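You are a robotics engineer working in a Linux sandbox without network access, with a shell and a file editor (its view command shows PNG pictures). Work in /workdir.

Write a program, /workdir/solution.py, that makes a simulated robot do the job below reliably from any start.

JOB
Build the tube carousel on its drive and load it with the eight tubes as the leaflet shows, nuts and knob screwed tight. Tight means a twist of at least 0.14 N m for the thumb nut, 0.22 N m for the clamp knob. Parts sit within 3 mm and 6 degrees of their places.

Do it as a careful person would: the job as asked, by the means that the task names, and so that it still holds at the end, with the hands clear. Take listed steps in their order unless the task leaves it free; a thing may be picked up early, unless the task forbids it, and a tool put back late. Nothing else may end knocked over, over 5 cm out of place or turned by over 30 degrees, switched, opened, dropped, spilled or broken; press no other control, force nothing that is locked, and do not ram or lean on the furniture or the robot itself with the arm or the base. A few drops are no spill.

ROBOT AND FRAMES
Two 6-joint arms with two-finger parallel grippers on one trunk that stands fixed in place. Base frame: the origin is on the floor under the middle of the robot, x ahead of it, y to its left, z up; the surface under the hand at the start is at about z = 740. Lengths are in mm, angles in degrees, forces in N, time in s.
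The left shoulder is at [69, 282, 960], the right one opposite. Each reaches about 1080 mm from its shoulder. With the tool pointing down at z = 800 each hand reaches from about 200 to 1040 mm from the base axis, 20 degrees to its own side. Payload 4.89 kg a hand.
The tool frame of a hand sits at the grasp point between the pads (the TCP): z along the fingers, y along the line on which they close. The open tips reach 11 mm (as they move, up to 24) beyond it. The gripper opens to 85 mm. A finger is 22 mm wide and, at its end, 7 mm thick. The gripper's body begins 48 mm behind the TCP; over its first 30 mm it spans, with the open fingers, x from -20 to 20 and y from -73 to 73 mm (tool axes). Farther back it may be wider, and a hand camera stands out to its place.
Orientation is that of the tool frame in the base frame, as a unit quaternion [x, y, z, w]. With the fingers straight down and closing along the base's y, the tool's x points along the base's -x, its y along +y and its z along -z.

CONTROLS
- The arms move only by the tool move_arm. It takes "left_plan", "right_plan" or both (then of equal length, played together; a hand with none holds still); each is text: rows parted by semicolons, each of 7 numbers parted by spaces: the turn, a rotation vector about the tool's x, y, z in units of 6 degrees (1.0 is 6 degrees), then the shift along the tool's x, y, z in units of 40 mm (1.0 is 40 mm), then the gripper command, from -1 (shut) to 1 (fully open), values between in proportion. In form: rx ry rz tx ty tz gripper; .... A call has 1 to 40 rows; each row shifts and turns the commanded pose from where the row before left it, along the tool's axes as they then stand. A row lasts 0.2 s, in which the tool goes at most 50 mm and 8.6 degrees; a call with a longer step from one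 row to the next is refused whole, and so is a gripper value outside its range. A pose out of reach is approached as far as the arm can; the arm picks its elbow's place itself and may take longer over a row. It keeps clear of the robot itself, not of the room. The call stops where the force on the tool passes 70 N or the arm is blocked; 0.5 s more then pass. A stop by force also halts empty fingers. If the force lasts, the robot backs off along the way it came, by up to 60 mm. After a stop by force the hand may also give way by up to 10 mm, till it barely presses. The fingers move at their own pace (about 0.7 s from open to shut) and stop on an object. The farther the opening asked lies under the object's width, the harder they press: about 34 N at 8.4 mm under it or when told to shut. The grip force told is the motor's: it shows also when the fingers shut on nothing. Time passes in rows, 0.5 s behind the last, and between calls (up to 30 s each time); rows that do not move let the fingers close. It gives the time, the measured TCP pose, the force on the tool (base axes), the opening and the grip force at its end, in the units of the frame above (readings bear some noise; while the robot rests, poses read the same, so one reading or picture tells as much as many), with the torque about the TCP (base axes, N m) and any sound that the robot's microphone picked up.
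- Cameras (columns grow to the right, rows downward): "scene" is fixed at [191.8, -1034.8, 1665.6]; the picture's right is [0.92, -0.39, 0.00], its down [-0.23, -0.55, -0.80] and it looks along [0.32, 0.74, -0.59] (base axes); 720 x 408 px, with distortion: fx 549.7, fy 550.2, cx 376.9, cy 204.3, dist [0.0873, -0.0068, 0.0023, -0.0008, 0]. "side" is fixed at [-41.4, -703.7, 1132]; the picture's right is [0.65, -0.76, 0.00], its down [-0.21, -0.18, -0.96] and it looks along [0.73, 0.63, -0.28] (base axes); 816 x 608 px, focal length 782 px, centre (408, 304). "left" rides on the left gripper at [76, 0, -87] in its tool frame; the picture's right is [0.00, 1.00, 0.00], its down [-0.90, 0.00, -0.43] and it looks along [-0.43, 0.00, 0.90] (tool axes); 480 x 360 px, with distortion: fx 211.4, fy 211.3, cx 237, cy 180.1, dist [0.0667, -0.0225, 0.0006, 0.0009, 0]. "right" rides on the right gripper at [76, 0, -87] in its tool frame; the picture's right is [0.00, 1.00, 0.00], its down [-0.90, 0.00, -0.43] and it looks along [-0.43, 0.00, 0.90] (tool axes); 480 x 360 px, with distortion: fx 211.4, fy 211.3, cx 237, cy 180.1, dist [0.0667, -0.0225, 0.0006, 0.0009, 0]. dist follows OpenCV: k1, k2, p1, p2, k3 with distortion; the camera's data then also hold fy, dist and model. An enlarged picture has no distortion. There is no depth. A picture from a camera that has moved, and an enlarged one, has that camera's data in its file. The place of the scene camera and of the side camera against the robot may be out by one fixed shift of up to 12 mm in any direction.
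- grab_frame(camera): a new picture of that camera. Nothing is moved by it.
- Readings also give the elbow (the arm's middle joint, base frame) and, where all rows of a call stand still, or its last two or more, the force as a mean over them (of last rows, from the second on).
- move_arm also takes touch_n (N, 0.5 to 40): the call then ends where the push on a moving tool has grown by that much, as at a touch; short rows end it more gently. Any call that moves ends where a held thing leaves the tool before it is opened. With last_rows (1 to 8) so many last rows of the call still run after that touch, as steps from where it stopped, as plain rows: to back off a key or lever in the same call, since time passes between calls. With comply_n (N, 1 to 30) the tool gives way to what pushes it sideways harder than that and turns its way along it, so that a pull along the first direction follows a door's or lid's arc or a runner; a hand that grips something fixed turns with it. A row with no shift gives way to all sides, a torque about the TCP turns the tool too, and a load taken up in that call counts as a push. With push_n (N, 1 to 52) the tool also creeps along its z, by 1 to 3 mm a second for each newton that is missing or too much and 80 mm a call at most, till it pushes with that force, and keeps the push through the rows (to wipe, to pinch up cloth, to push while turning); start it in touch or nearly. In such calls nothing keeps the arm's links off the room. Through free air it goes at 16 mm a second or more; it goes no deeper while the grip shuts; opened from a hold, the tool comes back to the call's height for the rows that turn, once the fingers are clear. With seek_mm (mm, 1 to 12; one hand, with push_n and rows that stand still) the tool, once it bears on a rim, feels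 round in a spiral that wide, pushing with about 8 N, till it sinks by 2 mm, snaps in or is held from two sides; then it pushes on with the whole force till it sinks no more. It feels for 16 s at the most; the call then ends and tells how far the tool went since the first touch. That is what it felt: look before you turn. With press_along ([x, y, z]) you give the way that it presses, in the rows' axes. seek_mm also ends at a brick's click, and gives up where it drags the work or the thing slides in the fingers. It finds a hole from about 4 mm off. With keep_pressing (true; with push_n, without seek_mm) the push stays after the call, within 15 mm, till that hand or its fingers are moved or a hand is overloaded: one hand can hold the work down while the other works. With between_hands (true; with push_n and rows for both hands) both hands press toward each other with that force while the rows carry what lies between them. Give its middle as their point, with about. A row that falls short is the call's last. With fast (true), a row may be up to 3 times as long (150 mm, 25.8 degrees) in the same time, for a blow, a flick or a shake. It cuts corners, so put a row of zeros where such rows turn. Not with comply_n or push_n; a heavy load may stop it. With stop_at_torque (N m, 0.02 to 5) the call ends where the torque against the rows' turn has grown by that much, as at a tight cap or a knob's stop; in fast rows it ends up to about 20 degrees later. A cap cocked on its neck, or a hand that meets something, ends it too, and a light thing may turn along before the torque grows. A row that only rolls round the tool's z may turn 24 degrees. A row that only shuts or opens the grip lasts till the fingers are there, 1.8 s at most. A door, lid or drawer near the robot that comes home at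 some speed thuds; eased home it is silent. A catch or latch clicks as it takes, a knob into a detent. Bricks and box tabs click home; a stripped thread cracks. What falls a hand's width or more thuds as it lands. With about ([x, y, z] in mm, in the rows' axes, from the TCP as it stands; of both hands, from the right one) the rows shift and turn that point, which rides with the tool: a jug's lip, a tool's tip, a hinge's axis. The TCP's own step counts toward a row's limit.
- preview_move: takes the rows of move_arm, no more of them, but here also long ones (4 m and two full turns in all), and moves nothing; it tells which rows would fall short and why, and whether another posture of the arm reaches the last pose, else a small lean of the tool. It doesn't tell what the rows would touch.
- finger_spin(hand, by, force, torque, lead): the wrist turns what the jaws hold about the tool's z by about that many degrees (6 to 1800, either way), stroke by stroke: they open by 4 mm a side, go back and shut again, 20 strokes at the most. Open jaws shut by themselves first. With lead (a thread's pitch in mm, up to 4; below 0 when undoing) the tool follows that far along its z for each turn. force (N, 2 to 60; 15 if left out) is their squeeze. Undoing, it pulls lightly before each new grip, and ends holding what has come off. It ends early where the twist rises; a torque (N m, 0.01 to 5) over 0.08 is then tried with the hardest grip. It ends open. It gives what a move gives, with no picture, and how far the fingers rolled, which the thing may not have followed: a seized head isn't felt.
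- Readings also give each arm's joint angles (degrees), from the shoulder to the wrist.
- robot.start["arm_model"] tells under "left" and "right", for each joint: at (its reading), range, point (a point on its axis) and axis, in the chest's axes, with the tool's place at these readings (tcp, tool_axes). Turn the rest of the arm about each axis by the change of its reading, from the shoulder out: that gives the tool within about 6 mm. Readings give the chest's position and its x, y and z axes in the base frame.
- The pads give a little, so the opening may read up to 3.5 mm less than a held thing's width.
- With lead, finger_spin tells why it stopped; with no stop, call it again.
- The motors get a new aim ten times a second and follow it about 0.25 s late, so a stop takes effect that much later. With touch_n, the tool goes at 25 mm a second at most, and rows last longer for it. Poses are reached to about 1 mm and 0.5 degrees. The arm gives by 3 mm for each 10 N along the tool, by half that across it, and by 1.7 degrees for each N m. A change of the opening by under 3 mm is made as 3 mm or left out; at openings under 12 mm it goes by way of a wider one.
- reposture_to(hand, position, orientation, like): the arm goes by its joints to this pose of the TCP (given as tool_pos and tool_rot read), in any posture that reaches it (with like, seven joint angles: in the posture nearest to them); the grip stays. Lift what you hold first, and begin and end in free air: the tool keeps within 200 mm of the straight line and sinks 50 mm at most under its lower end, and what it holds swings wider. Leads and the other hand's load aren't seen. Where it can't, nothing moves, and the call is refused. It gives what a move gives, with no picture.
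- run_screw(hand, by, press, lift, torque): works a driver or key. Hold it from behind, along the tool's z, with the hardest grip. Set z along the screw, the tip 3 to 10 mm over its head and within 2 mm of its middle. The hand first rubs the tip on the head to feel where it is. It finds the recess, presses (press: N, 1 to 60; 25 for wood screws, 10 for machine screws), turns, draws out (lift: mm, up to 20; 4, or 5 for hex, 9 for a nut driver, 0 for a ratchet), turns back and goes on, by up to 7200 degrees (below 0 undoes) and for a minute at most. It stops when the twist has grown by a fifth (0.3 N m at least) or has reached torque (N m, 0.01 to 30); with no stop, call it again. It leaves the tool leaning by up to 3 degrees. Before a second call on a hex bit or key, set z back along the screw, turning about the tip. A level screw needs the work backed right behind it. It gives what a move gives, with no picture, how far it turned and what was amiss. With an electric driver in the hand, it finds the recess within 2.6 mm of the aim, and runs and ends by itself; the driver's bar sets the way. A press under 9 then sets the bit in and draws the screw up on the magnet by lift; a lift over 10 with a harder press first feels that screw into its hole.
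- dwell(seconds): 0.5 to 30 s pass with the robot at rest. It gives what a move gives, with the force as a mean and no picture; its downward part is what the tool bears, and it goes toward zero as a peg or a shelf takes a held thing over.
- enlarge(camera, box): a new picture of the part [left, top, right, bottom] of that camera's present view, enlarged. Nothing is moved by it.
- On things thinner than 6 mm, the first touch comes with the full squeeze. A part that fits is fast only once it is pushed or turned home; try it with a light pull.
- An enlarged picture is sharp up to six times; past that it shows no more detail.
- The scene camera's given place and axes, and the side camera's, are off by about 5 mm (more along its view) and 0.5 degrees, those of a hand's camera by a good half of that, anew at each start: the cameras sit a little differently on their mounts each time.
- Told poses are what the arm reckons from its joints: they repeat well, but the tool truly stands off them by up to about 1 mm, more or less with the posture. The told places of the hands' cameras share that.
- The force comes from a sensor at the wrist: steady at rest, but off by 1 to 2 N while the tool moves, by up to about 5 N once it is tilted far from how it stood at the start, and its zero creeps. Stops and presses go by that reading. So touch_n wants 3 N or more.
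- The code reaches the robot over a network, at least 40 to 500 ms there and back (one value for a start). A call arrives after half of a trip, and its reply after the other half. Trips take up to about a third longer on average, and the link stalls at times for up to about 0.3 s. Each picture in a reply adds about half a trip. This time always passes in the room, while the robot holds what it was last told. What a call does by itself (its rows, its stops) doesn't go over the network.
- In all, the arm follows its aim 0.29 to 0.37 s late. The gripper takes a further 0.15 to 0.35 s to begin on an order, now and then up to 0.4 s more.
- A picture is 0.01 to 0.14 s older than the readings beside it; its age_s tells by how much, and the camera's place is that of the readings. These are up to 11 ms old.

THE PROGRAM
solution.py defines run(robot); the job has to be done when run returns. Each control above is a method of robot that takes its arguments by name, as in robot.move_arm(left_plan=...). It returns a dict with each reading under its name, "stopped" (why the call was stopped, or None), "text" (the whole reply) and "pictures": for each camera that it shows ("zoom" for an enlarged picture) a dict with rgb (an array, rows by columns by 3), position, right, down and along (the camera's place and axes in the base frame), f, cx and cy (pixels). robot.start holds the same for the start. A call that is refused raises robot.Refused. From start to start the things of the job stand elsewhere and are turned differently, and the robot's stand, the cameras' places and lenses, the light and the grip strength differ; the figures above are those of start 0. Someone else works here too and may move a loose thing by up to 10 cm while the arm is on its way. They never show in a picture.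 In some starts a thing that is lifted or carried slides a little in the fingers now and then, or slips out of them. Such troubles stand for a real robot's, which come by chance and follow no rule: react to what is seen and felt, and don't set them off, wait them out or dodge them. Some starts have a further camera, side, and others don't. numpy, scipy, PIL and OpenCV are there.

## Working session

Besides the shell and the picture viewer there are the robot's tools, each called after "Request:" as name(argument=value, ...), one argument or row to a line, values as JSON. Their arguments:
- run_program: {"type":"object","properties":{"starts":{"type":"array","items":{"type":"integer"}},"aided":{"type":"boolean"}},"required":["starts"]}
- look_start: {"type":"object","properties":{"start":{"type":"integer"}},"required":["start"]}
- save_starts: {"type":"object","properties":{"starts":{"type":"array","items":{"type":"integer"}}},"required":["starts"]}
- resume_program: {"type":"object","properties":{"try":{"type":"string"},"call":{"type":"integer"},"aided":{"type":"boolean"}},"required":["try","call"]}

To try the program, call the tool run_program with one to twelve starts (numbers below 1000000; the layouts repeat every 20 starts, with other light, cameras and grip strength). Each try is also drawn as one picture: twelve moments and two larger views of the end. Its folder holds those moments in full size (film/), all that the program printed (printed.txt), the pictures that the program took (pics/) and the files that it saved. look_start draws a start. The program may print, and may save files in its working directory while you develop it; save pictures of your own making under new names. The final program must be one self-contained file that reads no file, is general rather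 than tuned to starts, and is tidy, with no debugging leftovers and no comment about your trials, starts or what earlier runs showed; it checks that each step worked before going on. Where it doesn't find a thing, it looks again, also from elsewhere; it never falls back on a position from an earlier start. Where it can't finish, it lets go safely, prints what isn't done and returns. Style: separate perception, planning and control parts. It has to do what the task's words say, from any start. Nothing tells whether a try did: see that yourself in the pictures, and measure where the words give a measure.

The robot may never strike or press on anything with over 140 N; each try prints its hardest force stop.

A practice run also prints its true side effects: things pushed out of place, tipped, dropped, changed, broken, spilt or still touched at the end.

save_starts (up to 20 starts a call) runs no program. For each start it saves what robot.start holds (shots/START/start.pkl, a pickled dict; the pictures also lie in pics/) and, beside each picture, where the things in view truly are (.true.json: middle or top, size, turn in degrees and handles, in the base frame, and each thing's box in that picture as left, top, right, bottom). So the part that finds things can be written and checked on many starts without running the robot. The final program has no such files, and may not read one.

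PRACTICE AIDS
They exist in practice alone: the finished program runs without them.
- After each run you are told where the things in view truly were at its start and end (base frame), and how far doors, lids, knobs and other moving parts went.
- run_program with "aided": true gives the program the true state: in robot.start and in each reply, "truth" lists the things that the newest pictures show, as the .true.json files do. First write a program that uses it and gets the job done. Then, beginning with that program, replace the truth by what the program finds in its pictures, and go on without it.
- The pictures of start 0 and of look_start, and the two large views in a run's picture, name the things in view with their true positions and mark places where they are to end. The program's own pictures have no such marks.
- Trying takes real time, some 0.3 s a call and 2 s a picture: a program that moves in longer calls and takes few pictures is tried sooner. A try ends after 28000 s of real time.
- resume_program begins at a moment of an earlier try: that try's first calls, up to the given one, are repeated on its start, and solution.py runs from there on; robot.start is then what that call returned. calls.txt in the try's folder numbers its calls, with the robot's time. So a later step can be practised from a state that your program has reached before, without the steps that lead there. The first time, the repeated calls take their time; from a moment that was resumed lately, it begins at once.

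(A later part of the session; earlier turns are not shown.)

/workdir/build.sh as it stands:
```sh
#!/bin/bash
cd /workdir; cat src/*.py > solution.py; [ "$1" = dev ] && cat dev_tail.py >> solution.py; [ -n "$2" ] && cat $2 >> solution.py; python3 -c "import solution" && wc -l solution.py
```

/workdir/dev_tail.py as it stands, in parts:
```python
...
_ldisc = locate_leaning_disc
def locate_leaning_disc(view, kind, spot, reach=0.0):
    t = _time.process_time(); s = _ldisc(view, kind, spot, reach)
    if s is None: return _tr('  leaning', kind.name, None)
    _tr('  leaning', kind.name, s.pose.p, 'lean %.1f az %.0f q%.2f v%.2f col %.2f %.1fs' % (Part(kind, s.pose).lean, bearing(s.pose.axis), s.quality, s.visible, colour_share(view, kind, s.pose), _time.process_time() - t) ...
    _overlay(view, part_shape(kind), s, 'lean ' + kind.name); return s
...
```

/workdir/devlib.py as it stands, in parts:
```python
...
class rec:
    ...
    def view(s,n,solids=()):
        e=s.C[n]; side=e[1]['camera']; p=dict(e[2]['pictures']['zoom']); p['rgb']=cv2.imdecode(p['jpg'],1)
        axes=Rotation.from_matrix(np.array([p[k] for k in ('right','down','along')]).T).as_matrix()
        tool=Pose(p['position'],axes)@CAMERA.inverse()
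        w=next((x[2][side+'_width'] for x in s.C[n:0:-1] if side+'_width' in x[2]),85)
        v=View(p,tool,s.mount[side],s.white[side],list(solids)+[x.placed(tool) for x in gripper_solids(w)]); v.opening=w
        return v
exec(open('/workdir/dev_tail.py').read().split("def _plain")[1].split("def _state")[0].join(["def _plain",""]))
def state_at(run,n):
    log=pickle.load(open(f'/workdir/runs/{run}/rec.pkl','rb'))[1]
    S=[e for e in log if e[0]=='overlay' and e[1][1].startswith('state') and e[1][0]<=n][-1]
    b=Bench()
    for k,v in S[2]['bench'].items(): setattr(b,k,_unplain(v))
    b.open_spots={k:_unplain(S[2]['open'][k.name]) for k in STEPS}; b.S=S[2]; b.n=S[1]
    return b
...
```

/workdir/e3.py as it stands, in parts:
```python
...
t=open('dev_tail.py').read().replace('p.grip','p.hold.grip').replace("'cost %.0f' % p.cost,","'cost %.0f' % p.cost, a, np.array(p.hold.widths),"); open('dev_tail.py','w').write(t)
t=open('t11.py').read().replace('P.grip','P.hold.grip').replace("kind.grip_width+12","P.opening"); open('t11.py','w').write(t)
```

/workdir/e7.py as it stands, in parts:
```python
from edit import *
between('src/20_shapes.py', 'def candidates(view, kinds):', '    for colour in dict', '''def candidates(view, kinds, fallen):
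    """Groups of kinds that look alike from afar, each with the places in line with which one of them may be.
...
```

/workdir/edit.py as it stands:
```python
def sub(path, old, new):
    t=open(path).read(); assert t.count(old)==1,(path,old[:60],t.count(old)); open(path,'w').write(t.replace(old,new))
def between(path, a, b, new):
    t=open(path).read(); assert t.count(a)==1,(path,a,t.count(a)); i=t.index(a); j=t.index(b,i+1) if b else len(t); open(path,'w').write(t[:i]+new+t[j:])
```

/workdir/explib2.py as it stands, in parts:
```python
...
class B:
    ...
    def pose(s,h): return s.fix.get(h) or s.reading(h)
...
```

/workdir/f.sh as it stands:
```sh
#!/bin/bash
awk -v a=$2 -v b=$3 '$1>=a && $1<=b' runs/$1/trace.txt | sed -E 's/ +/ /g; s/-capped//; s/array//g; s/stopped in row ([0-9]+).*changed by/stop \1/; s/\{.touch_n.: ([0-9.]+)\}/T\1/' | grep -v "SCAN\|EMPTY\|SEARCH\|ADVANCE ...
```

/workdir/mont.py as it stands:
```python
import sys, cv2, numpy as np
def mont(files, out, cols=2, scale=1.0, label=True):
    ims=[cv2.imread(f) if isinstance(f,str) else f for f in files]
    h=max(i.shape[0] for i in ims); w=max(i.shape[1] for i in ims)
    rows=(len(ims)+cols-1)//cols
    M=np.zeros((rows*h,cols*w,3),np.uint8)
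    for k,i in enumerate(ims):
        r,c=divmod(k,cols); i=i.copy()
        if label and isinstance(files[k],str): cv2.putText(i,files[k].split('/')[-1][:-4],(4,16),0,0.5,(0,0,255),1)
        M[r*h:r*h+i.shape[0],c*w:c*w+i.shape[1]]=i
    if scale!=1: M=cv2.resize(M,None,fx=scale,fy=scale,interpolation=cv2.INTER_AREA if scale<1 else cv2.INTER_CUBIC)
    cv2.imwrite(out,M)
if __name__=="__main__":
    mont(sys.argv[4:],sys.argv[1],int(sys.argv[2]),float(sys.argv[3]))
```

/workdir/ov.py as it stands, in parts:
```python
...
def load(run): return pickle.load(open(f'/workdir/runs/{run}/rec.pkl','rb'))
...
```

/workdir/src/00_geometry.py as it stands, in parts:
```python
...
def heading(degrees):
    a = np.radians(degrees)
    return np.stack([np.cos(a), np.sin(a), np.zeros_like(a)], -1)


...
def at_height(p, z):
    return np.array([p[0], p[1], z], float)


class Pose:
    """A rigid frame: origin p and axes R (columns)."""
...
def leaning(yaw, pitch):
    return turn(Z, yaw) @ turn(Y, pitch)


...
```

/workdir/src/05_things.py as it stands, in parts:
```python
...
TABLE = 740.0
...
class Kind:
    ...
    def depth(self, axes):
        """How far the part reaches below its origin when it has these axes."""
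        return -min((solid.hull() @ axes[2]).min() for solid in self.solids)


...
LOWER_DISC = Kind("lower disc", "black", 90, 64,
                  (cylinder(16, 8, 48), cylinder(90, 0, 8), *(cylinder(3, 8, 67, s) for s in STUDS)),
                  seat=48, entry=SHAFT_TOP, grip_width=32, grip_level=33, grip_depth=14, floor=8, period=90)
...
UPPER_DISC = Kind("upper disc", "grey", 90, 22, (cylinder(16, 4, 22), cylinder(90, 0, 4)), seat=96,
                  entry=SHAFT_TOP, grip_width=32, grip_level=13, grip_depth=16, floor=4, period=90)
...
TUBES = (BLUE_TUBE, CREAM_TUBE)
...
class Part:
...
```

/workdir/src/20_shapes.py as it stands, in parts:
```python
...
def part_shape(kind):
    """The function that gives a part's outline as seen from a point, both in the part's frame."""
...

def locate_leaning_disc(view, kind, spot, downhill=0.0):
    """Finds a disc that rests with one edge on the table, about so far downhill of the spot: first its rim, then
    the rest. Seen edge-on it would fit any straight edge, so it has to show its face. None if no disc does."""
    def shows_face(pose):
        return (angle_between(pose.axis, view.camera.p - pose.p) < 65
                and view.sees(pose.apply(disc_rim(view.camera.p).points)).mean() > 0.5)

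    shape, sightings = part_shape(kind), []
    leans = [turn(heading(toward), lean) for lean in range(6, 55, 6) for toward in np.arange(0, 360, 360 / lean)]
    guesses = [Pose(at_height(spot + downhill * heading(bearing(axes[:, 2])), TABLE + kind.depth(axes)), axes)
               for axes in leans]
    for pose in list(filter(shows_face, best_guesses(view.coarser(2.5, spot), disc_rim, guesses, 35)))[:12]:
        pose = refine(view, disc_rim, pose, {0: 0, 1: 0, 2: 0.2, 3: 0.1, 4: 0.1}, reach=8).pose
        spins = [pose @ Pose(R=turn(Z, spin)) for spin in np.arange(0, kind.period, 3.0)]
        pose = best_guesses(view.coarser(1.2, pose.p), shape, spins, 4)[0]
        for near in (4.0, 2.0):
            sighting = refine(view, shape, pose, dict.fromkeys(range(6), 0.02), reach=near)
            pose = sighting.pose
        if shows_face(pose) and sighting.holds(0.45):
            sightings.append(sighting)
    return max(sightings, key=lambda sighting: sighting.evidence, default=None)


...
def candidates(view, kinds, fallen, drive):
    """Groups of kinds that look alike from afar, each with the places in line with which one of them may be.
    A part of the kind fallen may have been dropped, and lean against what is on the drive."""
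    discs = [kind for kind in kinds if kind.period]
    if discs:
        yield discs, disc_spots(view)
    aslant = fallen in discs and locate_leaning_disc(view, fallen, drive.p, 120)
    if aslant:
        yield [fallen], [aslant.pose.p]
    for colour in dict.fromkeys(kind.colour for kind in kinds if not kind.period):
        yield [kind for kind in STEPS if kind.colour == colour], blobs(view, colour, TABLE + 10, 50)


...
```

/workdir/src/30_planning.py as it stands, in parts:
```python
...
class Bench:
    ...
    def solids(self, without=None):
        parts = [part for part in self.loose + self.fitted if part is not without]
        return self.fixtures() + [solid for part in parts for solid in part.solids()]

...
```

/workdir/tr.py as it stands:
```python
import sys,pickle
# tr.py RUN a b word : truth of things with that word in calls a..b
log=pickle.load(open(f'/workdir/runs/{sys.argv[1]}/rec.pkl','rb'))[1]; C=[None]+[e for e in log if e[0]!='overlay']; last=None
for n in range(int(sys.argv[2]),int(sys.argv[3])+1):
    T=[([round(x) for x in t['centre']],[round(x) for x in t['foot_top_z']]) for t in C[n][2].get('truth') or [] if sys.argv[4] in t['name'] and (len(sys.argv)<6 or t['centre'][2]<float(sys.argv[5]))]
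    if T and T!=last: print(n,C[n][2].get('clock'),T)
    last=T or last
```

View /workdir/view/o.png

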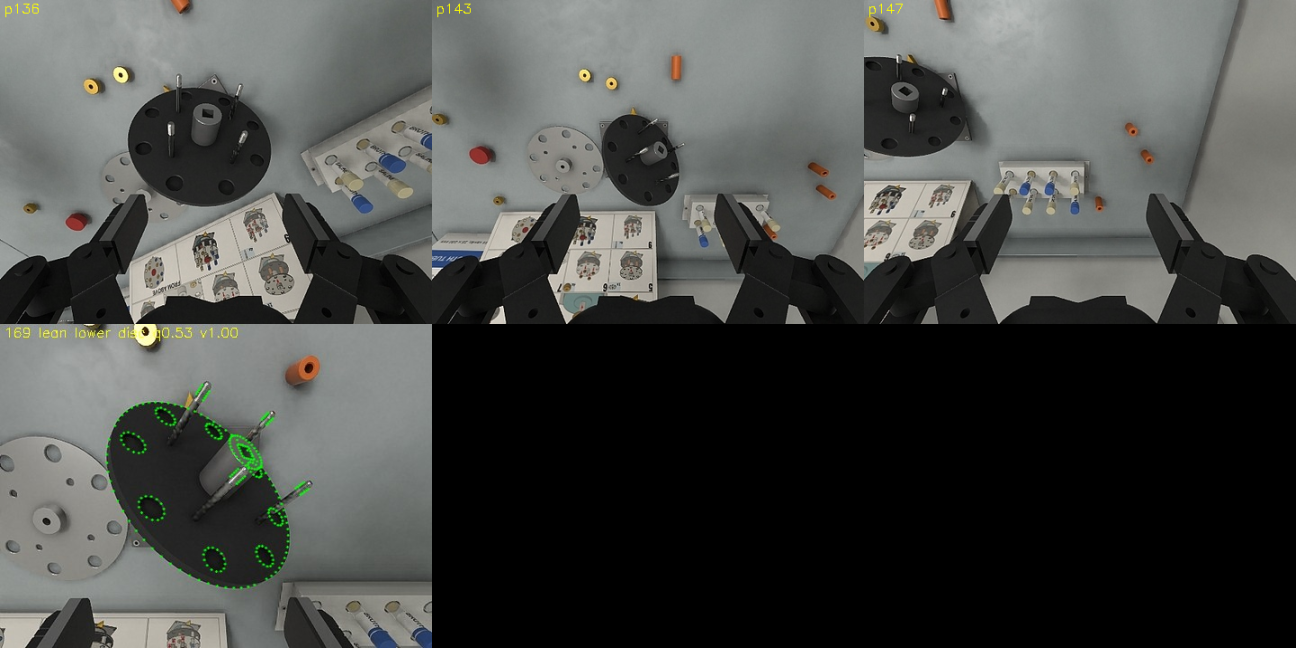

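```bash
cd /workdir && cat > /tmp/e.py <<'EOF'
from edit import *
between('src/20_shapes.py', 'def locate_leaning_disc', '    def shows_face', '''def locate_leaning_disc(view, kind, spot, propped=False):
    """Finds a disc that rests with one edge on the table, at the spot or propped against what stands there:
    first its rim, then the rest. Edge-on it would fit any straight edge, so it has to show its face. Or None."""
''')
between('src/20_shapes.py', '    shape, sightings = part_shape(kind), []\n    leans', '    for pose in list(filter(shows_face', '''    shape, guesses, sightings = part_shape(kind), [], []
    for lean in range(6, 67, 6):
        for downhill in np.arange(0, 360, 360 / lean):
            axes, middle = leaning(downhill, lean), spot + propped * 140 * heading(lean)[0] ** 2 * heading(downhill)
            guesses.append(Pose(at_height(middle, TABLE + kind.depth(axes)), axes))
''')
sub('src/20_shapes.py', 'locate_leaning_disc(view, fallen, drive.p, 120)', 'locate_leaning_disc(view, fallen, drive.p, propped=True)')
sub('dev_tail.py', 'def locate_leaning_disc(view, kind, spot, reach=0.0):', 'def locate_leaning_disc(view, kind, spot, propped=False):')
sub('dev_tail.py', '_ldisc(view, kind, spot, reach)', '_ldisc(view, kind, spot, propped)')
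EOF
PYTHONPATH=. python3 /tmp/e.py; cat > t26.py <<'EOF'
from devlib import *
import re
for run,a,bb,k in (('021_start14',130,160,LOWER_DISC),('020_start14',163,170,LOWER_DISC),('019_start12',260,272,UPPER_DISC),('020_start11',240,255,UPPER_DISC)):
    R=rec(run); ns=[n for n in range(a,bb) if R.C[n][0]=='enlarge' and R.C[n][1]['box']==[0,0,480,360]]
    for n in ns:
        b=state_at(run,n); v=R.view(n,b.solids()); t=time.time(); s=locate_leaning_disc(v,k,b.drive.p,True)
        print(run,n,v.tool.p.round(),s and (s.pose.p.round(),round(Part(k,s.pose).lean),'q%.2f v%.2f'%(s.quality,s.visible)),'%.1fs'%(time.time()-t))
EOF
python3 t26.py | sed -E 's/ +/ /g; s/array//'
```

```text
021_start14 136 [594. 41. 980.] (([596., 14., 824.]), 60, 'q0.80 v1.00') 4.6s
021_start14 140 [ 594. 40. 1081.] (([595., 14., 823.]), 60, 'q0.77 v1.00') 4.4s
021_start14 143 [ 514. 20. 1080.] (([596., 15., 823.]), 60, 'q0.75 v1.00') 3.9s
021_start14 147 [ 612. 311. 1079.] (([597., 12., 823.]), 60, 'q0.78 v0.76') 4.6s
021_start14 150 [ 283. 48. 1081.] (([597., 16., 823.]), 60, 'q0.81 v0.87') 4.0s
021_start14 153 [ 372. 289. 1079.] None 3.8s
021_start14 156 [ 782. 322. 1081.] None 4.3s
021_start14 159 [ 376. -291. 1080.] None 3.9s
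020_start14 167 [614. -9. 980.] (([593., 7., 824.]), 62, 'q0.58 v1.00') 4.4s
019_start12 262 [ 613. -8. 1080.] (([ 615., -154., 771.]), 22, 'q0.65 v0.99') 4.1s
019_start12 266 [ 674. -41. 1079.] (([ 615., -154., 771.]), 22, 'q0.71 v1.00') 4.3s
019_start12 270 [ 615. -291. 1080.] (([ 615., -154., 775.]), 22, 'q0.94 v1.00') 4.2s
020_start11 245 [664. -11. 981.] (([ 667., -102., 799.]), 40, 'q0.52 v0.99') 4.4s
020_start11 249 [ 664. -11. 1080.] (([ 667., -100., 800.]), 41, 'q0.57 v0.99') 4.4s
020_start11 253 [ 724. -41. 1080.] (([ 667., -100., 801.]), 42, 'q0.58 v0.99') 4.5s
```

```bash
cd /workdir && ./build.sh dev x_fall.py
```

```text
2127 solution.py
```

Request:
run_program(
  starts=[7,8,15,16],
  aided=true,
)

```text
start 7: the program crashed; ended at 961 s after 568 calls; force stops 0; side effects: none; picture: runs/022_start7/film.png
truly, at the start (base frame, mm): thrust ring middle [527.0, 112.0, 746.0], turned 135.0 degrees; lower disc middle [666.0, 254.0, 772.0], turned -90.0 degrees; upper disc middle [715.0, -150.0, 751.0], turned -81.0 degrees; spacer middle [925.0, 435.0, 760.0], turned -80.0 degrees; spacer middle [793.0, 123.0, 760.0], turned 21.0 degrees; spacer middle [646.0, 386.0, 760.0], turned -119.0 degrees; spacer middle [451.0, 88.0, 760.0], turned -106.0 degrees; cream-capped saline tube middle [805.0, 350.0, 794.0], turned -90.0 degrees; cream-capped saline tube middle [853.0, 300.0, 794.0], turned -90.0 degrees; blue-capped broth tube middle [805.0, 250.0, 794.0], turned -90.0 degrees; blue-capped broth tube middle [853.0, 200.0, 794.0], turned -90.0 degrees; blue-capped broth tube middle [805.0, 300.0, 794.0], turned -90.0 degrees; blue-capped broth tube middle [853.0, 350.0, 794.0], turned -90.0 degrees; cream-capped saline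 tube middle [853.0, 250.0, 794.0], turned -90.0 degrees; cream-capped saline tube middle [805.0, 200.0, 794.0], turned -90.0 degrees; thumb nut middle [757.0, 73.0, 747.0], turned 54.0 degrees
truly, at the end (base frame, mm): thrust ring middle [664.0, 40.0, 782.0], turned 151.0 degrees; lower disc middle [664.0, 40.0, 820.0], turned -90.0 degrees; upper disc middle [664.0, 40.0, 847.0], turned -90.0 degrees; spacer middle [699.0, 4.0, 816.0], turned -111.0 degrees; spacer middle [628.0, 4.0, 816.0], turned -98.0 degrees; spacer middle [699.0, 75.0, 816.0], turned -117.0 degrees; spacer middle [629.0, 75.0, 816.0], turned -98.0 degrees; cream-capped saline tube middle [805.0, 350.0, 794.0], turned -90.0 degrees; cream-capped saline tube middle [853.0, 300.0, 794.0], turned -90.0 degrees; blue-capped broth tube middle [749.0, -9.0, 749.0], turned 8.0 degrees; blue-capped broth tube middle [853.0, 200.0, 794.0], turned -90.0 degrees; blue-capped broth tube middle [805.0, 300.0, 794.0], turned -90.0 degrees; blue-capped broth tube middle [853.0, 350.0, 794.0], turned -90.0 degrees; cream-capped saline tube middle [853.0, 250.0, 794.0], turned -90.0 degrees; cream-capped saline tube middle [805.0, 200.0, 794.0], turned -90.0 degrees; thumb nut middle [700.0, 75.0, 853.0], turned -125.0 degrees
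line 2040, in g
    try: return f(self, *a, **k)
                ~^^^^^^^^^^^^^^^
  File "solution.py", line 1807, in advance
    return self.transfer(plan)
           ~~~~~~~~~~~~~^^^^^^
  File "solution.py", line 1811, in transfer
    self.pick(hand, plan)
    ~~~~~~~~~^^^^^^^^^^^^
  File "solution.py", line 2101, in _pick
    return _pick0(self, hand, plan)
  File "solution.py", line 2040, in g
    try: return f(self, *a, **k)
                ~^^^^^^^^^^^^^^^
  File "solution.py", line 1826, in pick
    self.inspect(hand, part)
    ~~~~~~~~~~~~^^^^^^^^^^^^
  File "solution.py", line 1819, in inspect
    if not self.scout.sight(hand, part, 8, afresh=part.kind.thread or part.kind.period or not part.standing):
           ~~~~~~~~~~~~~~~~^^^^^^^^^^^^^^^^^^^^^^^^^^^^^^^^^^^^^^^^^^^^^^^^^^^^^^^^^^^^^^^^^^^^^^^^^^^^^^^^^
  File "solution.py", line 1685, in sight
    sightings = [track(view, part, reach)] + (sightings_near(view, part.body, part.kind) if afresh else [])
                                              ~~~~~~~~~~~~~~^^^^^^^^^^^^^^^^^^^^^^^^^^^^
  File "solution.py", line 880, in sightings_near
    tilted = guesses and locate_leaning(view, kind, guesses, 5)
                         ~~~~~~~~~~~~~~^^^^^^^^^^^^^^^^^^^^^^^^
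  File "solution.py", line 2016, in locate_leaning
    s = _leaning(view, kind, guesses, reach); p = Part(kind, s.pose)
  File "solution.py", line 715, in locate_leaning
    for pose in best_guesses(coarse, shape, guesses, reach)[:10]:
                ~~~~~~~~~~~~^^^^^^^^^^^^^^^^^^^^^^^^^^^^^^^
  File "solution.py", line 685, in best_guesses
    scores = np.array([agreement(view, outline, shifts) for outline in outlines])
                       ~~~~~~~~~^^^^^^^^^^^^^^^^^^^^^^^
  File "solution.py", line 532, in agreement
    across, lengthwise = edge_slopes(view, pixels, normal, outline.change)
                         ~~~~~~~~~~~^^^^^^^^^^^^^^^^^^^^^^^^^^^^^^^^^^^^^^
  File "solution.py", line 520, in edge_slopes
    gx, gy = (view.sample(g, pixels) for g in view.grad)
    ^^^^^^
  File "solution.py", line 520, in <genexpr>
    gx, gy = (view.sample(g, pixels) for g in view.grad)
              ~~~~~~~~~~~^^^^^^^^^^^
  File "solution.py", line 430, in sample
    values = cv2.remap(image, padded.reshape(-1, 1024, 2), None, cv2.INTER_LINEAR,
                       borderMode=cv2.BORDER_REPLICATE)
cv2.error: OpenCV(4.12.0) /io/opencv/modules/imgproc/src/imgwarp.cpp:1703: error: (-215:Assertion failed) !_map1.empty() in function 'remap'

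start 8: the program ran to its end; ended at 1219 s after 658 calls; force stops 1, the hardest at 70 N; side effects: none; picture: runs/022_start8/film.png
truly, at the start (base frame, mm): thrust ring middle [457.0, -117.0, 746.0], turned 56.0 degrees; lower disc middle [636.0, 206.0, 772.0], turned -90.0 degrees; upper disc middle [699.0, -195.0, 751.0], turned -83.0 degrees; spacer middle [649.0, 388.0, 760.0], turned 31.0 degrees; spacer middle [555.0, 368.0, 760.0], turned 26.0 degrees; spacer middle [447.0, 300.0, 760.0], turned 29.0 degrees; spacer middle [974.0, 71.0, 760.0], turned -56.0 degrees; cream-capped saline tube middle [805.0, 300.0, 794.0], turned -90.0 degrees; cream-capped saline tube middle [853.0, 250.0, 794.0], turned -90.0 degrees; blue-capped broth tube middle [805.0, 200.0, 794.0], turned -90.0 degrees; blue-capped broth tube middle [853.0, 150.0, 794.0], turned -90.0 degrees; blue-capped broth tube middle [805.0, 250.0, 794.0], turned -90.0 degrees; blue-capped broth tube middle [853.0, 300.0, 794.0], turned -90.0 degrees; cream-capped saline tube middle [853.0, 200.0, 794.0], turned -90.0 degrees; cream-capped saline tube middle [805.0, 150.0, 794.0], turned -90.0 degrees; thumb nut middle [486.0, 0.0, 747.0], turned -141.0 degrees
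truly, at the end (base frame, mm): thrust ring middle [665.0, -10.0, 782.0], turned 126.0 degrees; lower disc middle [664.0, -10.0, 820.0], turned -93.0 degrees; upper disc middle [663.0, -10.0, 847.0], turned -93.0 degrees; spacer middle [698.0, -47.0, 816.0], turned -5.0 degrees; spacer middle [701.0, 24.0, 816.0], turned 65.0 degrees; spacer middle [630.0, 27.0, 816.0], turned -15.0 degrees; spacer middle [627.0, -44.0, 816.0], turned 15.0 degrees; cream-capped saline tube middle [594.0, -35.0, 842.0], turned -132.0 degrees; cream-capped saline tube middle [688.0, -80.0, 842.0], turned -133.0 degrees; blue-capped broth tube middle [734.0, 15.0, 842.0], turned -47.0 degrees; blue-capped broth tube middle [638.0, 60.0, 842.0], turned -123.0 degrees; blue-capped broth tube middle [695.0, 57.0, 842.0], turned -135.0 degrees; blue-capped broth tube middle [596.0, 21.0, 842.0], turned 160.0 degrees; cream-capped saline tube middle [632.0, -77.0, 842.0], turned -142.0 degrees; cream-capped saline tube middle [731.0, -41.0, 842.0], turned -77.0 degrees; thumb nut middle [630.0, 27.0, 853.0], turned 80.0 degrees
Setback: the thrust ring was dropped.
Setback: the thrust ring slipped out of the fingers.
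Setback: the spacer was dropped.
Setback: the spacer was dropped.
Setback: the spacer was dropped.
Setback: the thumb nut was dropped.
Setback: the thumb nut was dropped.
Setback: the thumb nut lies otherwise than was thought.
Setback: the clamp knob was dropped.
Setback: the blue-capped tube was dropped.
Setback: the blue-capped tube was dropped.
Setback: the cream-capped tube was dropped.
Setback: the cream-capped tube was dropped.
Setback: the cream-capped tube was dropped.
Setback: the cream-capped tube isn't where it was thought to be.
Setback: the cream-capped tube was dropped.
The carousel is built, tightened and loaded.

start 15: the program ran to its end; ended at 2885 s after 1049 calls; force stops 0; side effects: none; picture: runs/022_start15/film.png
truly, at the start (base frame, mm): thrust ring middle [734.0, -22.0, 746.0], turned -159.0 degrees; lower disc middle [345.0, 252.0, 772.0], turned -165.0 degrees; upper disc middle [600.0, -233.0, 751.0], turned 81.0 degrees; spacer middle [881.0, 147.0, 760.0], turned -10.0 degrees; spacer middle [910.0, 277.0, 760.0], turned 14.0 degrees; spacer middle [556.0, 156.0, 760.0], turned 150.0 degrees; spacer middle [495.0, 351.0, 760.0], turned 157.0 degrees; cream-capped saline tube middle [755.0, 300.0, 794.0], turned -90.0 degrees; cream-capped saline tube middle [803.0, 250.0, 794.0], turned -90.0 degrees; blue-capped broth tube middle [755.0, 200.0, 794.0], turned -90.0 degrees; blue-capped broth tube middle [803.0, 150.0, 794.0], turned -90.0 degrees; blue-capped broth tube middle [755.0, 250.0, 794.0], turned -90.0 degrees; blue-capped broth tube middle [803.0, 300.0, 794.0], turned -90.0 degrees; cream-capped saline tube middle [803.0, 200.0, 794.0], turned -90.0 degrees; cream-capped saline tube middle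 [755.0, 150.0, 794.0], turned -90.0 degrees; thumb nut middle [415.0, 27.0, 747.0], turned 159.0 degrees
truly, at the end (base frame, mm): thrust ring middle [614.0, -10.0, 782.0], turned -139.0 degrees; lower disc middle [614.0, -10.0, 820.0], turned -180.0 degrees; upper disc middle [614.0, -10.0, 847.0], turned 91.0 degrees; spacer middle [579.0, -46.0, 816.0], turned 65.0 degrees; spacer middle [650.0, -46.0, 816.0], turned 14.0 degrees; spacer middle [650.0, 26.0, 816.0], turned 178.0 degrees; spacer middle [579.0, 26.0, 816.0], turned 115.0 degrees; cream-capped saline tube middle [545.0, -39.0, 842.0], turned -53.0 degrees; cream-capped saline tube middle [624.0, 13.0, 849.0], turned -128.0 degrees; blue-capped broth tube middle [642.0, 58.0, 842.0], turned 87.0 degrees; blue-capped broth tube middle [545.0, 17.0, 842.0], turned 91.0 degrees; blue-capped broth tube middle [682.0, 19.0, 842.0], turned -80.0 degrees; blue-capped broth tube middle [586.0, 58.0, 842.0], turned -99.0 degrees; cream-capped saline tube middle [586.0, -79.0, 842.0], turned -171.0 degrees; cream-capped saline tube middle [683.0, -39.0, 842.0], turned -74.0 degrees; thumb nut middle [579.0, 25.0, 853.0], turned 174.0 degrees
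p knob isn't where it was thought to be.
Setback: the clamp knob lies otherwise than was thought.
Setback: the clamp knob isn't where it was thought to be.
Setback: the clamp knob lies otherwise than was thought.
Setback: the clamp knob isn't where it was thought to be.
Setback: the clamp knob lies otherwise than was thought.
Setback: the clamp knob isn't where it was thought to be.
Setback: the clamp knob lies otherwise than was thought.
Setback: the blue-capped tube was dropped.
Setback: the blue-capped tube was dropped.
Setback: the blue-capped tube was dropped.
Setback: the blue-capped tube doesn't sit in its place.
Setback: the fingers met something on their way to the blue-capped tube.
Setback: the fingers met something on their way to the blue-capped tube.
Setback: the fingers met something on their way to the blue-capped tube.
Setback: the fingers met something on their way to the blue-capped tube.
Setback: the fingers met something on their way to the blue-capped tube.
Setback: the fingers met something on their way to the blue-capped tube.
Setback: the fingers met something on their way to the blue-capped tube.
Setback: the fingers met something on their way to the blue-capped tube.
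Setback: the fingers met something on their way to the blue-capped tube.
Setback: the cream-capped tube was dropped.
Setback: the cream-capped tube isn't where it was thought to be.
Setback: the cream-capped tube was dropped.
Setback: the cream-capped tube was dropped.
Setback: the cream-capped tube can't be got at as it seems to lie.
Setback: the cream-capped tube can't be got at as it seems to lie.
Setback: the cream-capped tube can't be got at as it seems to lie.
Setback: the cream-capped tube can't be got at as it seems to lie.
Setback: the cream-capped tube can't be got at as it seems to lie.
Setback: the cream-capped tube can't be got at as it seems to lie.
Setback: the cream-capped tube can't be got at as it seems to lie.
Setback: the cream-capped tube can't be got at as it seems to lie.
Setback: the cream-capped tube can't be got at as it seems to lie.
Setback: the cream-capped tube can't be got at as it seems to lie.
Setback: the cream-capped tube can't be got at as it seems to lie.
Setback: the cream-capped tube isn't where it was thought to be.
Setback: the cream-capped tube isn't where it was thought to be.
Setback: the cream-capped tube isn't where it was thought to be.
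Stopped: the cream-capped tube doesn't get fitted. Not fitted: 1 x cream-capped tube.

start 16: the program ran to its end; ended at 1261 s after 565 calls; force stops 0; side effects: none; picture: runs/022_start16/film.png
truly, at the start (base frame, mm): thrust ring middle [462.0, 354.0, 746.0], turned -82.0 degrees; lower disc middle [676.0, 234.0, 772.0], turned -84.0 degrees; upper disc middle [700.0, -155.0, 751.0], turned -84.0 degrees; spacer middle [504.0, 239.0, 760.0], turned -131.0 degrees; spacer middle [482.0, 168.0, 760.0], turned -175.0 degrees; spacer middle [938.0, 227.0, 760.0], turned 141.0 degrees; spacer middle [805.0, 157.0, 760.0], turned 128.0 degrees; cream-capped saline tube middle [805.0, 350.0, 794.0], turned -90.0 degrees; cream-capped saline tube middle [853.0, 300.0, 794.0], turned -90.0 degrees; blue-capped broth tube middle [805.0, 250.0, 794.0], turned -90.0 degrees; blue-capped broth tube middle [853.0, 200.0, 794.0], turned -90.0 degrees; blue-capped broth tube middle [805.0, 300.0, 794.0], turned -90.0 degrees; blue-capped broth tube middle [853.0, 350.0, 794.0], turned -90.0 degrees; cream-capped saline tube middle [853.0, 250.0, 794.0], turned -90.0 degrees; cream-capped saline tube middle [805.0, 200.0, 794.0], turned -90.0 degrees; thumb nut middle [356.0, -7.0, 747.0], turned 131.0 degrees
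truly, at the end (base frame, mm): thrust ring middle [665.0, 40.0, 782.0], turned -97.0 degrees; lower disc middle [664.0, 40.0, 820.0], turned -90.0 degrees; upper disc middle [664.0, 40.0, 847.0], turned -90.0 degrees; spacer middle [699.0, 75.0, 816.0], turned -116.0 degrees; spacer middle [629.0, 76.0, 816.0], turned -175.0 degrees; spacer middle [628.0, 5.0, 816.0], turned -160.0 degrees; spacer middle [700.0, 4.0, 816.0], turned 7.0 degrees; cream-capped saline tube middle [732.0, 11.0, 842.0], turned -90.0 degrees; cream-capped saline tube middle [692.0, -29.0, 842.0], turned -78.0 degrees; blue-capped broth tube middle [732.0, 67.0, 842.0], turned -61.0 degrees; blue-capped broth tube middle [596.0, 69.0, 842.0], turned -45.0 degrees; blue-capped broth tube middle [692.0, 108.0, 842.0], turned 159.0 degrees; blue-capped broth tube middle [636.0, 109.0, 842.0], turned 125.0 degrees; cream-capped saline tube middle [635.0, -28.0, 842.0], turned -122.0 degrees; cream-capped saline tube middle [595.0, 12.0, 842.0], turned -141.0 degrees; thumb nut middle [699.0, 4.0, 853.0], turned 139.0 degrees
Setback: the thrust ring was dropped.
Setback: the fingers closed to 32.0 mm, not on the thrust ring.
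Setback: the upper disc was dropped.
Setback: the thumb nut was dropped.
Setback: the blue-capped tube was dropped.
Setback: the blue-capped tube was dropped.
Setback: the cream-capped tube was dropped.
Setback: the cream-capped tube was dropped.
Setback: the left hand has no clear way to [565. 320. 962.].
Setback: the cream-capped tube was dropped.
The carousel is built, tightened and loaded.
```

```bash
cd /workdir && n=$(grep "passed its limit" runs/022_start8/trace.txt | head -1 | cut -d' ' -f1); ./f.sh 022_start8 $((n-9)) $((n+3)) 210 | grep -v "on post"; echo; grep "SETBACK\|DROP" runs/022_start15/trace.txt | sed -E 's/-capped//; s/SETBACK the //; s/ +/ /g' | cut -c1-52 | grep -v "was dropped" | awk '{k=$3 $4 $5 $6; if(k!=l) print; l=k}' | head -50
```

```text
155 253 CONFIRM spacer 
156 253 locate lower disc [663.65 -9.99 788. ] moved [-0.03 0.04] yaw -0.38 q0.83 v0.97 col 0.96
157 253 plan spacer [554.84 368.64 740. ] lean 0 ('left', 'tilt 0>0', ([ 0., 0., 45.]), 'cost 29', (), ([18, 18]), ([699.24, 25.13, 796. ]), 'lean -0') 1.2s
157 253 PICK 
158 258 move l 11 [553.9, 368.7, 822.9] q6 5.3 tilt 0 F [0.5, -0.3, -0.1] w 30.0 0.2 
159 258 locate spacer [555.17 367.4 740. ] moved [ 0.33 -1.24] yaw 0.00 q0.89 v1.00 col 1.00
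160 262 move l 12 T8.0 [554.9, 368.3, 779.7] q6 5.5 tilt 0 F [0.6, 0.1, 0.0] w 30.0 0.1 
161 263 move l 1 [554.9, 368.3, 779.7] q6 5.5 tilt 0 F [0.6, 0.1, -0.1] w 17.8 21.5 
162 263 locate spacer [554.99 367.58 740. ] moved [-0.18 0.18] yaw 15.00 q0.79 v0.65 col 1.00
163 265 move l 5 T25 [554.8, 368.4, 802.1] q6 5.5 tilt 0 F [0.5, 0.3, -0.2] w 17.8 21.4 
163 265 PUT [699.24 25.13 796. ]
164 268 move l 23 [621.9, 207.6, 803.1] q6 22.6 tilt 0 F [-0.1, -0.6, 4.0] w 18.1 0.8 ['stops so far: 1, the hardest at 70 N', 'stopped in row 8 (left hand): the force on the tool passed its limit at 70 N (the 
164 268 DROP spacer [699. 25. 875.] row 20
165 270 dwel r 1 {'seconds': 1.0} [399.4, -379.3, 1060.1] q6 -16.0 tilt 0 F [0.2, 0.3, 0.0] w 85.1 0.0 ['stops so far: 1, the hardest at 70 N']
165 270 SETBACK the spacer was dropped
165 270 REGROUP
166 271 move l 1 [621.5, 208.7, 802.7] q6 22.4 tilt 0 F [0.5, -0.2, 0.8] w 24.8 0.1 ['stops so far: 1, the hardest at 70 N']
167 275 move l 15 T20 [621.4, 208.4, 872.8] q6 22.5 tilt 0 F [0.6, -0.1, 0.1] w 24.8 0.0 ['stops so far: 1, the hardest at 70 N']

97 195 DROP lower disc [409. 190. 836.] row 6
124 266 DROP spacer [525. 235. 763.] row 4
218 473 DROP thumb nut [559. -68. 870.] row 13
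264 580 DROP thumb nut [462. 27. 848.] row 8
295 647 DROP thumb nut [649. 26. 875.] row 18
358 821 DROP clamp knob [614. -10. 892.] row 28
369 841 clamp knob lies otherwise than was thought
376 855 clamp knob isn't where it was thought to be
384 871 clamp knob lies otherwise than was thought
391 885 clamp knob isn't where it was thought to be
399 902 clamp knob lies otherwise than was thought
406 916 clamp knob isn't where it was thought to be
418 938 clamp knob lies otherwise than was thought
425 953 clamp knob isn't where it was thought to be
433 970 clamp knob lies otherwise than was thought
440 984 clamp knob isn't where it was thought to be
448 1001 clamp knob lies otherwise than was thought
455 1016 clamp knob isn't where it was thought to be
467 1038 clamp knob lies otherwise than was thought
474 1053 clamp knob isn't where it was thought to be
486 1075 clamp knob lies otherwise than was thought
493 1090 clamp knob isn't where it was thought to be
505 1111 clamp knob lies otherwise than was thought
552 1226 DROP blue tube [666. 75. 879.] row 17
606 1356 DROP blue tube [756. 250. 780.] row 7
637 1423 DROP blue tube [585. 57. 879.] row 22
676 1522 blue tube doesn't sit in its place
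702 1598 fingers met something on their way to the b
820 2107 DROP cream tube [573. 70. 939.] row 22
833 2128 cream tube isn't where it was thought to be
887 2260 DROP cream tube [679. 199. 789.] row 3
930 2367 DROP cream tube [655. 27. 934.] row 24
938 2374 cream tube can't be got at as it seems to l
1018 2802 cream tube isn't where it was thought to b
```

```bash
cd /workdir && python3 tr.py 022_start8 100 170 spacer | cut -c1-200 | tail -8; python3 - <<'EOF'
from devlib import *
b=state_at('022_start8',160)
print([(p.kind.name,p.pose.p.round()) for p in b.loose if p.kind not in TUBES])
R=rec('022_start8'); print(R.C[164][2]['text'][-700:]); print([(t['name'],np.round(t['centre'])) for t in R.C[164][2]['truth'] if 'tube' not in t['name']])
print(np.array([[float(x) for x in r.split()] for r in R.C[164][1]['left_plan'].split(';')])[:10])
EOF
```

```text
141 240.5 [([649, 388, 760], [740, 780]), ([555, 368, 760], [740, 780]), ([628, 26, 894], [874, 914]), ([974, 71, 760], [740, 780])]
144 242.1 [([649, 388, 760], [740, 780]), ([555, 368, 760], [740, 780]), ([628, 25, 881], [861, 901]), ([974, 71, 760], [740, 780])]
145 243.8 [([649, 388, 760], [740, 780]), ([555, 368, 760], [740, 780]), ([628, 26, 816], [796, 836]), ([974, 71, 760], [740, 780])]
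163 265.1 [([649, 388, 760], [740, 780]), ([555, 368, 783], [763, 803]), ([628, 26, 816], [796, 836]), ([974, 71, 760], [740, 780])]
164 267.9 [([649, 388, 760], [740, 780]), ([620, 206, 760], [740, 781]), ([628, 26, 816], [796, 836]), ([974, 71, 760], [740, 780])]
165 269.5 [([649, 388, 760], [740, 780]), ([620, 206, 760], [740, 780]), ([628, 26, 816], [796, 836]), ([974, 71, 760], [740, 780])]
166 270.8 [([649, 388, 760], [740, 780]), ([620, 204, 761], [740, 782]), ([628, 26, 816], [796, 836]), ([974, 71, 760], [740, 780])]
167 274.6 [([649, 388, 760], [740, 780]), ([620, 207, 760], [740, 780]), ([628, 26, 816], [796, 836]), ([974, 71, 760], [740, 780])]
[('spacer', array([972.,  70., 740.])), ('thumb nut', array([535., -36., 740.])), ('spacer', array([649., 388., 740.])), ('spacer', array([555., 369., 740.])), ('upper disc', array([ 694., -196.,  740.])), ('thumb nut', array([483.,   0., 740.])), ('thumb nut', array([ 656., -391.,  740.])), ('clamp knob', array([ 630., -338.,  740.])), ('thumb nut', array([ 427., -210.,  740.]))]
eft_elbow: [271.0, 384.2, 1327.0]
right_tool_pos: [399.1, -379.7, 1060.1]
right_tool_rot: [0.001, 1.0, -0.002, 0.0]
right_force: [0.2, 0.1, 0.0]
right_ft_torque: [0.0, 0.08, 0.04]
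right_width: 85.1
right_finger_force: 0.0
right_joint angles: [-16.2, -24.3, 0.0, 120.9, 96.6, 90.2, -16.1]
right_elbow: [-106.0, -363.9, 1347.2]
left joints allow a turn about the tool's z of: [190.0, -150.0]
chest position: [-0.2, -0.1, 959.9]
chest axes: [[1.0, 0.0, 0.0001], [0.0, 1.0, -0.0001], [-0.0001, 0.0001, 1.0]]
stops so far: 1, the hardest at 70 N
stopped in row 8 (left hand): the force on the tool passed its limit at 70 N (the readings are from after the stop); the commanded pose is now the measured one
[('thrust ring', array([665., -10., 782.])), ('lower disc', array([664., -10., 820.])), ('upper disc', array([ 699., -195.,  751.])), ('spacer', array([649., 388., 760.])), ('spacer', array([620., 206., 760.])), ('spacer', array([628.,  26., 816.])), ('spacer', array([974.,  71., 760.])), ('thumb nut', array([486.,   0., 747.]))]
[[ 0.    0.    0.01 -0.11 -0.79  0.   -0.79]
 [ 0.    0.    0.01 -0.11 -0.79  0.   -0.79]
 [ 0.    0.    0.01 -0.11 -0.79  0.   -0.79]
 [ 0.    0.    0.01 -0.11 -0.79  0.   -0.79]
 [ 0.    0.    0.01 -0.11 -0.79  0.   -0.79]
 [ 0.    0.    0.01 -0.11 -0.79  0.   -0.79]
 [ 0.    0.    0.01 -0.11 -0.79  0.   -0.79]
 [ 0.   -0.    0.    0.    0.    0.   -0.79]
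 [ 0.    0.    0.    0.    0.    0.   -0.79]
 [-0.    0.   -0.   -0.   -0.   -0.75 -0.79]]
```

```bash
cd /workdir && ./f.sh 022_start15 358 392 190 | grep -v "move\|locate upper\|REGROUP" | head -40; python3 tr.py 022_start15 355 545 knob | cut -c1-100; python3 ov.py 022_start15 o 3 0.9 364 365 369
```

```text
358 821 DROP clamp knob [614. -10. 892.] row 28
359 823 dwel r 1 {'seconds': 1.0} [613.0, -9.4, 919.4] q6 25.3 tilt 0 F [0.7, -0.5, 0.2] w 47.6 0.0 
359 823 SETBACK the clamp knob was dropped
365 830 on post clamp knob [-1.6 1.6 0. ] yaw 0.82 q0.00 v1.00 col 0.00
366 830 leaning clamp knob [593.56 230.11 754.6 ] lean 156 az 127 q0.36 v1.00 col 1.00
366 830 RECOGNISED red [593. 235. 750.] ('clamp knob', ([592.86, 229.34, 755. ]), 'lean 0')
366 830 plan clamp knob [592.86 229.34 740. ] lean 0 ('left', 'tilt 0>0', ([ 0., 0., 45.]), 'cost 14', (), ([39.5, 39.5]), ([615.23, -10.15, 865.5 ]), 'lean -0') 0.1s
367 838 PICK 
369 841 leaning clamp knob [589.59 235.5 754.84] lean 155 az 19 q0.42 v1.00 col 1.00
369 841 SETBACK the clamp knob lies otherwise than was thought
374 851 plan clamp knob [593.08 235.94 762. ] lean 180 None 0.0s
374 851 plan clamp knob [593.08 235.94 762. ] lean 180 ('left', 'tilt 45>45', ([ 0., 0., 45.]), 'cost 69', (False,), ([39.5, 39.5]), ([564.65, 229.36, 760. ]), 'lean -90') 0.3s
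374 851 PICK 
376 855 leaning clamp knob [566.09 234.23 757.8 ] lean 142 az -16 q0.37 v0.88 col 0.58
376 855 SETBACK the clamp knob isn't where it was thought to be
382 865 leaning clamp knob [575.77 236.03 757.97] lean 141 az 20 q0.34 v1.00 col 0.79
382 865 RECOGNISED red [589. 236. 750.] ('clamp knob', ([584.8, 236.6, 755. ]), 'lean 0')
382 865 plan clamp knob [584.8 236.6 740. ] lean 0 ('left', 'tilt 0>0', ([ 0., 0., 45.]), 'cost 14', (), ([39.5, 39.5]), ([614.19, -10.51, 865.5 ]), 'lean -0') 0.1s
382 865 PICK 
384 871 leaning clamp knob [588.22 235.91 754.77] lean 155 az -79 q0.38 v1.00 col 1.00
384 871 SETBACK the clamp knob lies otherwise than was thought
389 880 plan clamp knob [593.29 236.18 762. ] lean 180 None 0.0s
389 880 plan clamp knob [593.29 236.18 762. ] lean 180 ('left', 'tilt 45>45', ([ 0., 0., 45.]), 'cost 70', (False,), ([39.5, 39.5]), ([564.65, 229.36, 760. ]), 'lean -90') 0.3s
389 880 PICK 
391 885 leaning clamp knob [566.97 238.06 757.92] lean 141 az 18 q0.37 v0.89 col 0.54
391 885 SETBACK the clamp knob isn't where it was thought to beTraceback (most recent call last):
  File "/workdir/ov.py", line 17, in <module>
    ims+=[cv2.imdecode(e[2],1) for e in log if e[0]=='overlay' and e[1][0]==int(n) and tag in e[1][1]]
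          ~~~~~~~~~~~~^^^^^^^^
cv2.error: OpenCV(4.12.0) :-1: error: (-5:Bad argument) in function 'imdecode'
> Overload resolution failed:
>  - buf is not a numpy array, neither a scalar
>  - Expected Ptr<cv::UMat> for argument 'buf'
```

View /workdir/view/o.png

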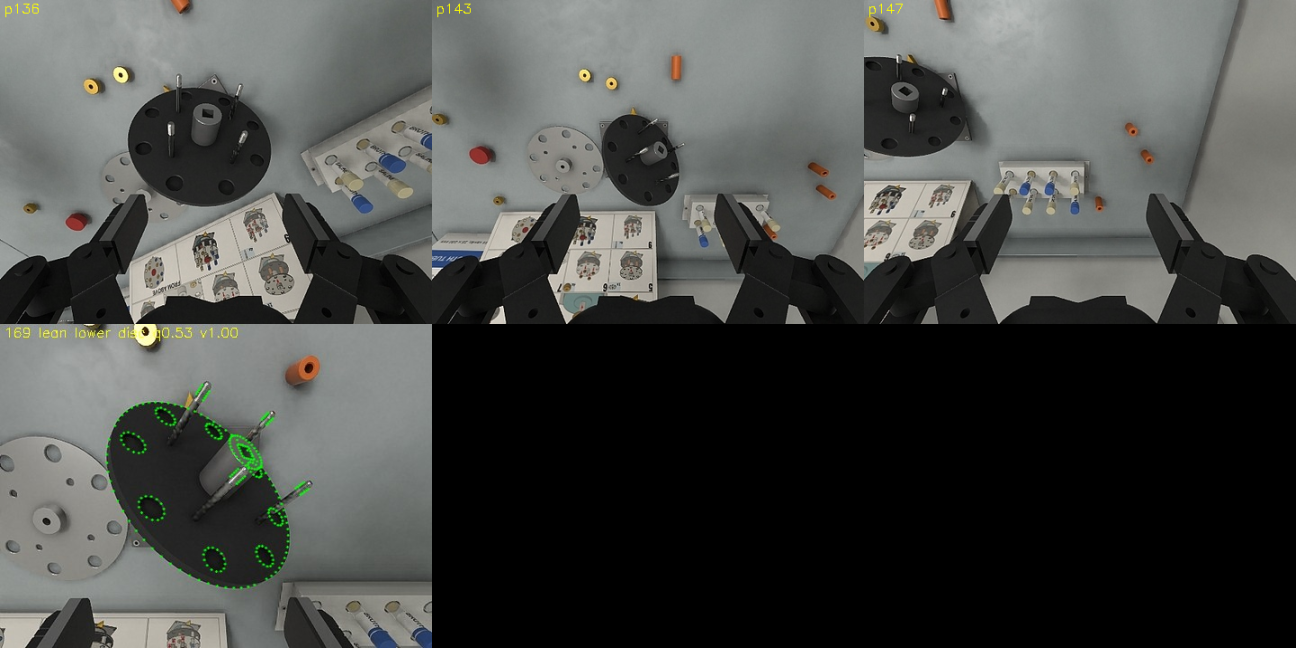

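```bash
cd /workdir && sed -i "s/and tag in e\[1\]\[1\]\]/and tag in e[1][1] and not e[1][1].startswith('state')]/" ov.py && grep "knob" runs/022_start15/trace.txt | awk '$1==366||$1==369||$1==376||$1==382' | sed -E 's/ +/ /g' | cut -c1-120; python3 ov.py 022_start15 o 4 0.7 366 369 376; python3 - <<'EOF'
import pickle
log=pickle.load(open('/workdir/runs/022_start15/rec.pkl','rb'))[1]; C=[None]+[e for e in log if e[0]!='overlay']
print([t for t in C[375][2]['truth'] if 'knob' in t['name']], [t['name'] for t in C[375][2]['truth']])
EOF
```

```text
366 830 locate clamp knob [592.86 229.34 740. ] moved [ 0.47 -1.28] yaw 0.00 q0.73 v1.00 col 1.00
366 830 locate clamp knob [594.18 235.83 762. ] moved [ 0.3 -0.92] yaw 180.00 q0.49 v1.00 col 1.00
366 830 leaning clamp knob [593.56 230.11 754.6 ] lean 156 az 127 q0.36 v1.00 col 1.00
366 830 RECOGNISED red [593. 235. 750.] ('clamp knob', array([592.86, 229.34, 755. ]), 'lean 0')
366 830 ADVANCE clamp knob
366 830 plan clamp knob [592.86 229.34 740. ] lean 0 ('left', 'tilt 0>0', array([ 0., 0., 45.]), 'cost 14', (), array([3
369 841 locate clamp knob [590.04 235.63 740. ] moved [-2.83 6.29] yaw 0.00 q0.46 v1.00 col 1.00
369 841 locate clamp knob [590.05 235.69 740. ] moved [-2.81 6.35] yaw 0.00 q0.46 v1.00 col 1.00
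369 841 locate clamp knob [593.08 235.94 762. ] moved [-3.92 6.55] yaw 180.00 q0.48 v1.00 col 1.00
369 841 leaning clamp knob [589.59 235.5 754.84] lean 155 az 19 q0.42 v1.00 col 1.00
369 841 SETBACK the clamp knob lies otherwise than was thought
376 855 locate clamp knob [594.2 235.89 762. ] moved [ 1.12 -0.05] yaw 150.00 q0.28 v1.00 col 1.00
376 855 locate clamp knob [581.33 237.33 740. ] moved [1.78 1.34] yaw 0.00 q0.32 v1.00 col 1.00
376 855 locate clamp knob [594.13 235.87 762. ] moved [ 1.06 -0.07] yaw 180.00 q0.27 v1.00 col 1.00
376 855 leaning clamp knob [566.09 234.23 757.8 ] lean 142 az -16 q0.37 v0.88 col 0.58
376 855 SETBACK the clamp knob isn't where it was thought to be
382 865 locate clamp knob [584.8 236.6 740. ] moved [1.7 0.92] yaw 0.00 q0.50 v1.00 col 1.00
382 865 locate clamp knob [593.54 235.83 762. ] moved [1.77 0.19] yaw 180.00 q0.42 v1.00 col 1.00
382 865 leaning clamp knob [575.77 236.03 757.97] lean 141 az 20 q0.34 v1.00 col 0.79
382 865 RECOGNISED red [589. 236. 750.] ('clamp knob', array([584.8, 236.6, 755. ]), 'lean 0')
382 865 ADVANCE clamp knob
382 865 plan clamp knob [584.8 236.6 740. ] lean 0 ('left', 'tilt 0>0', array([ 0., 0., 45.]), 'cost 14', (), array([39.
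[] ['thrust ring', 'lower disc', 'upper disc', 'spacer', 'spacer', 'spacer', 'spacer', 'cream-capped saline tube', 'cream-capped saline tube', 'blue-capped broth tube', 'blue-capped broth tube', 'blue-capped broth tube', 'blue-capped broth tube', 'cream-capped saline tube', 'cream-capped saline tube', 'thumb nut']
```

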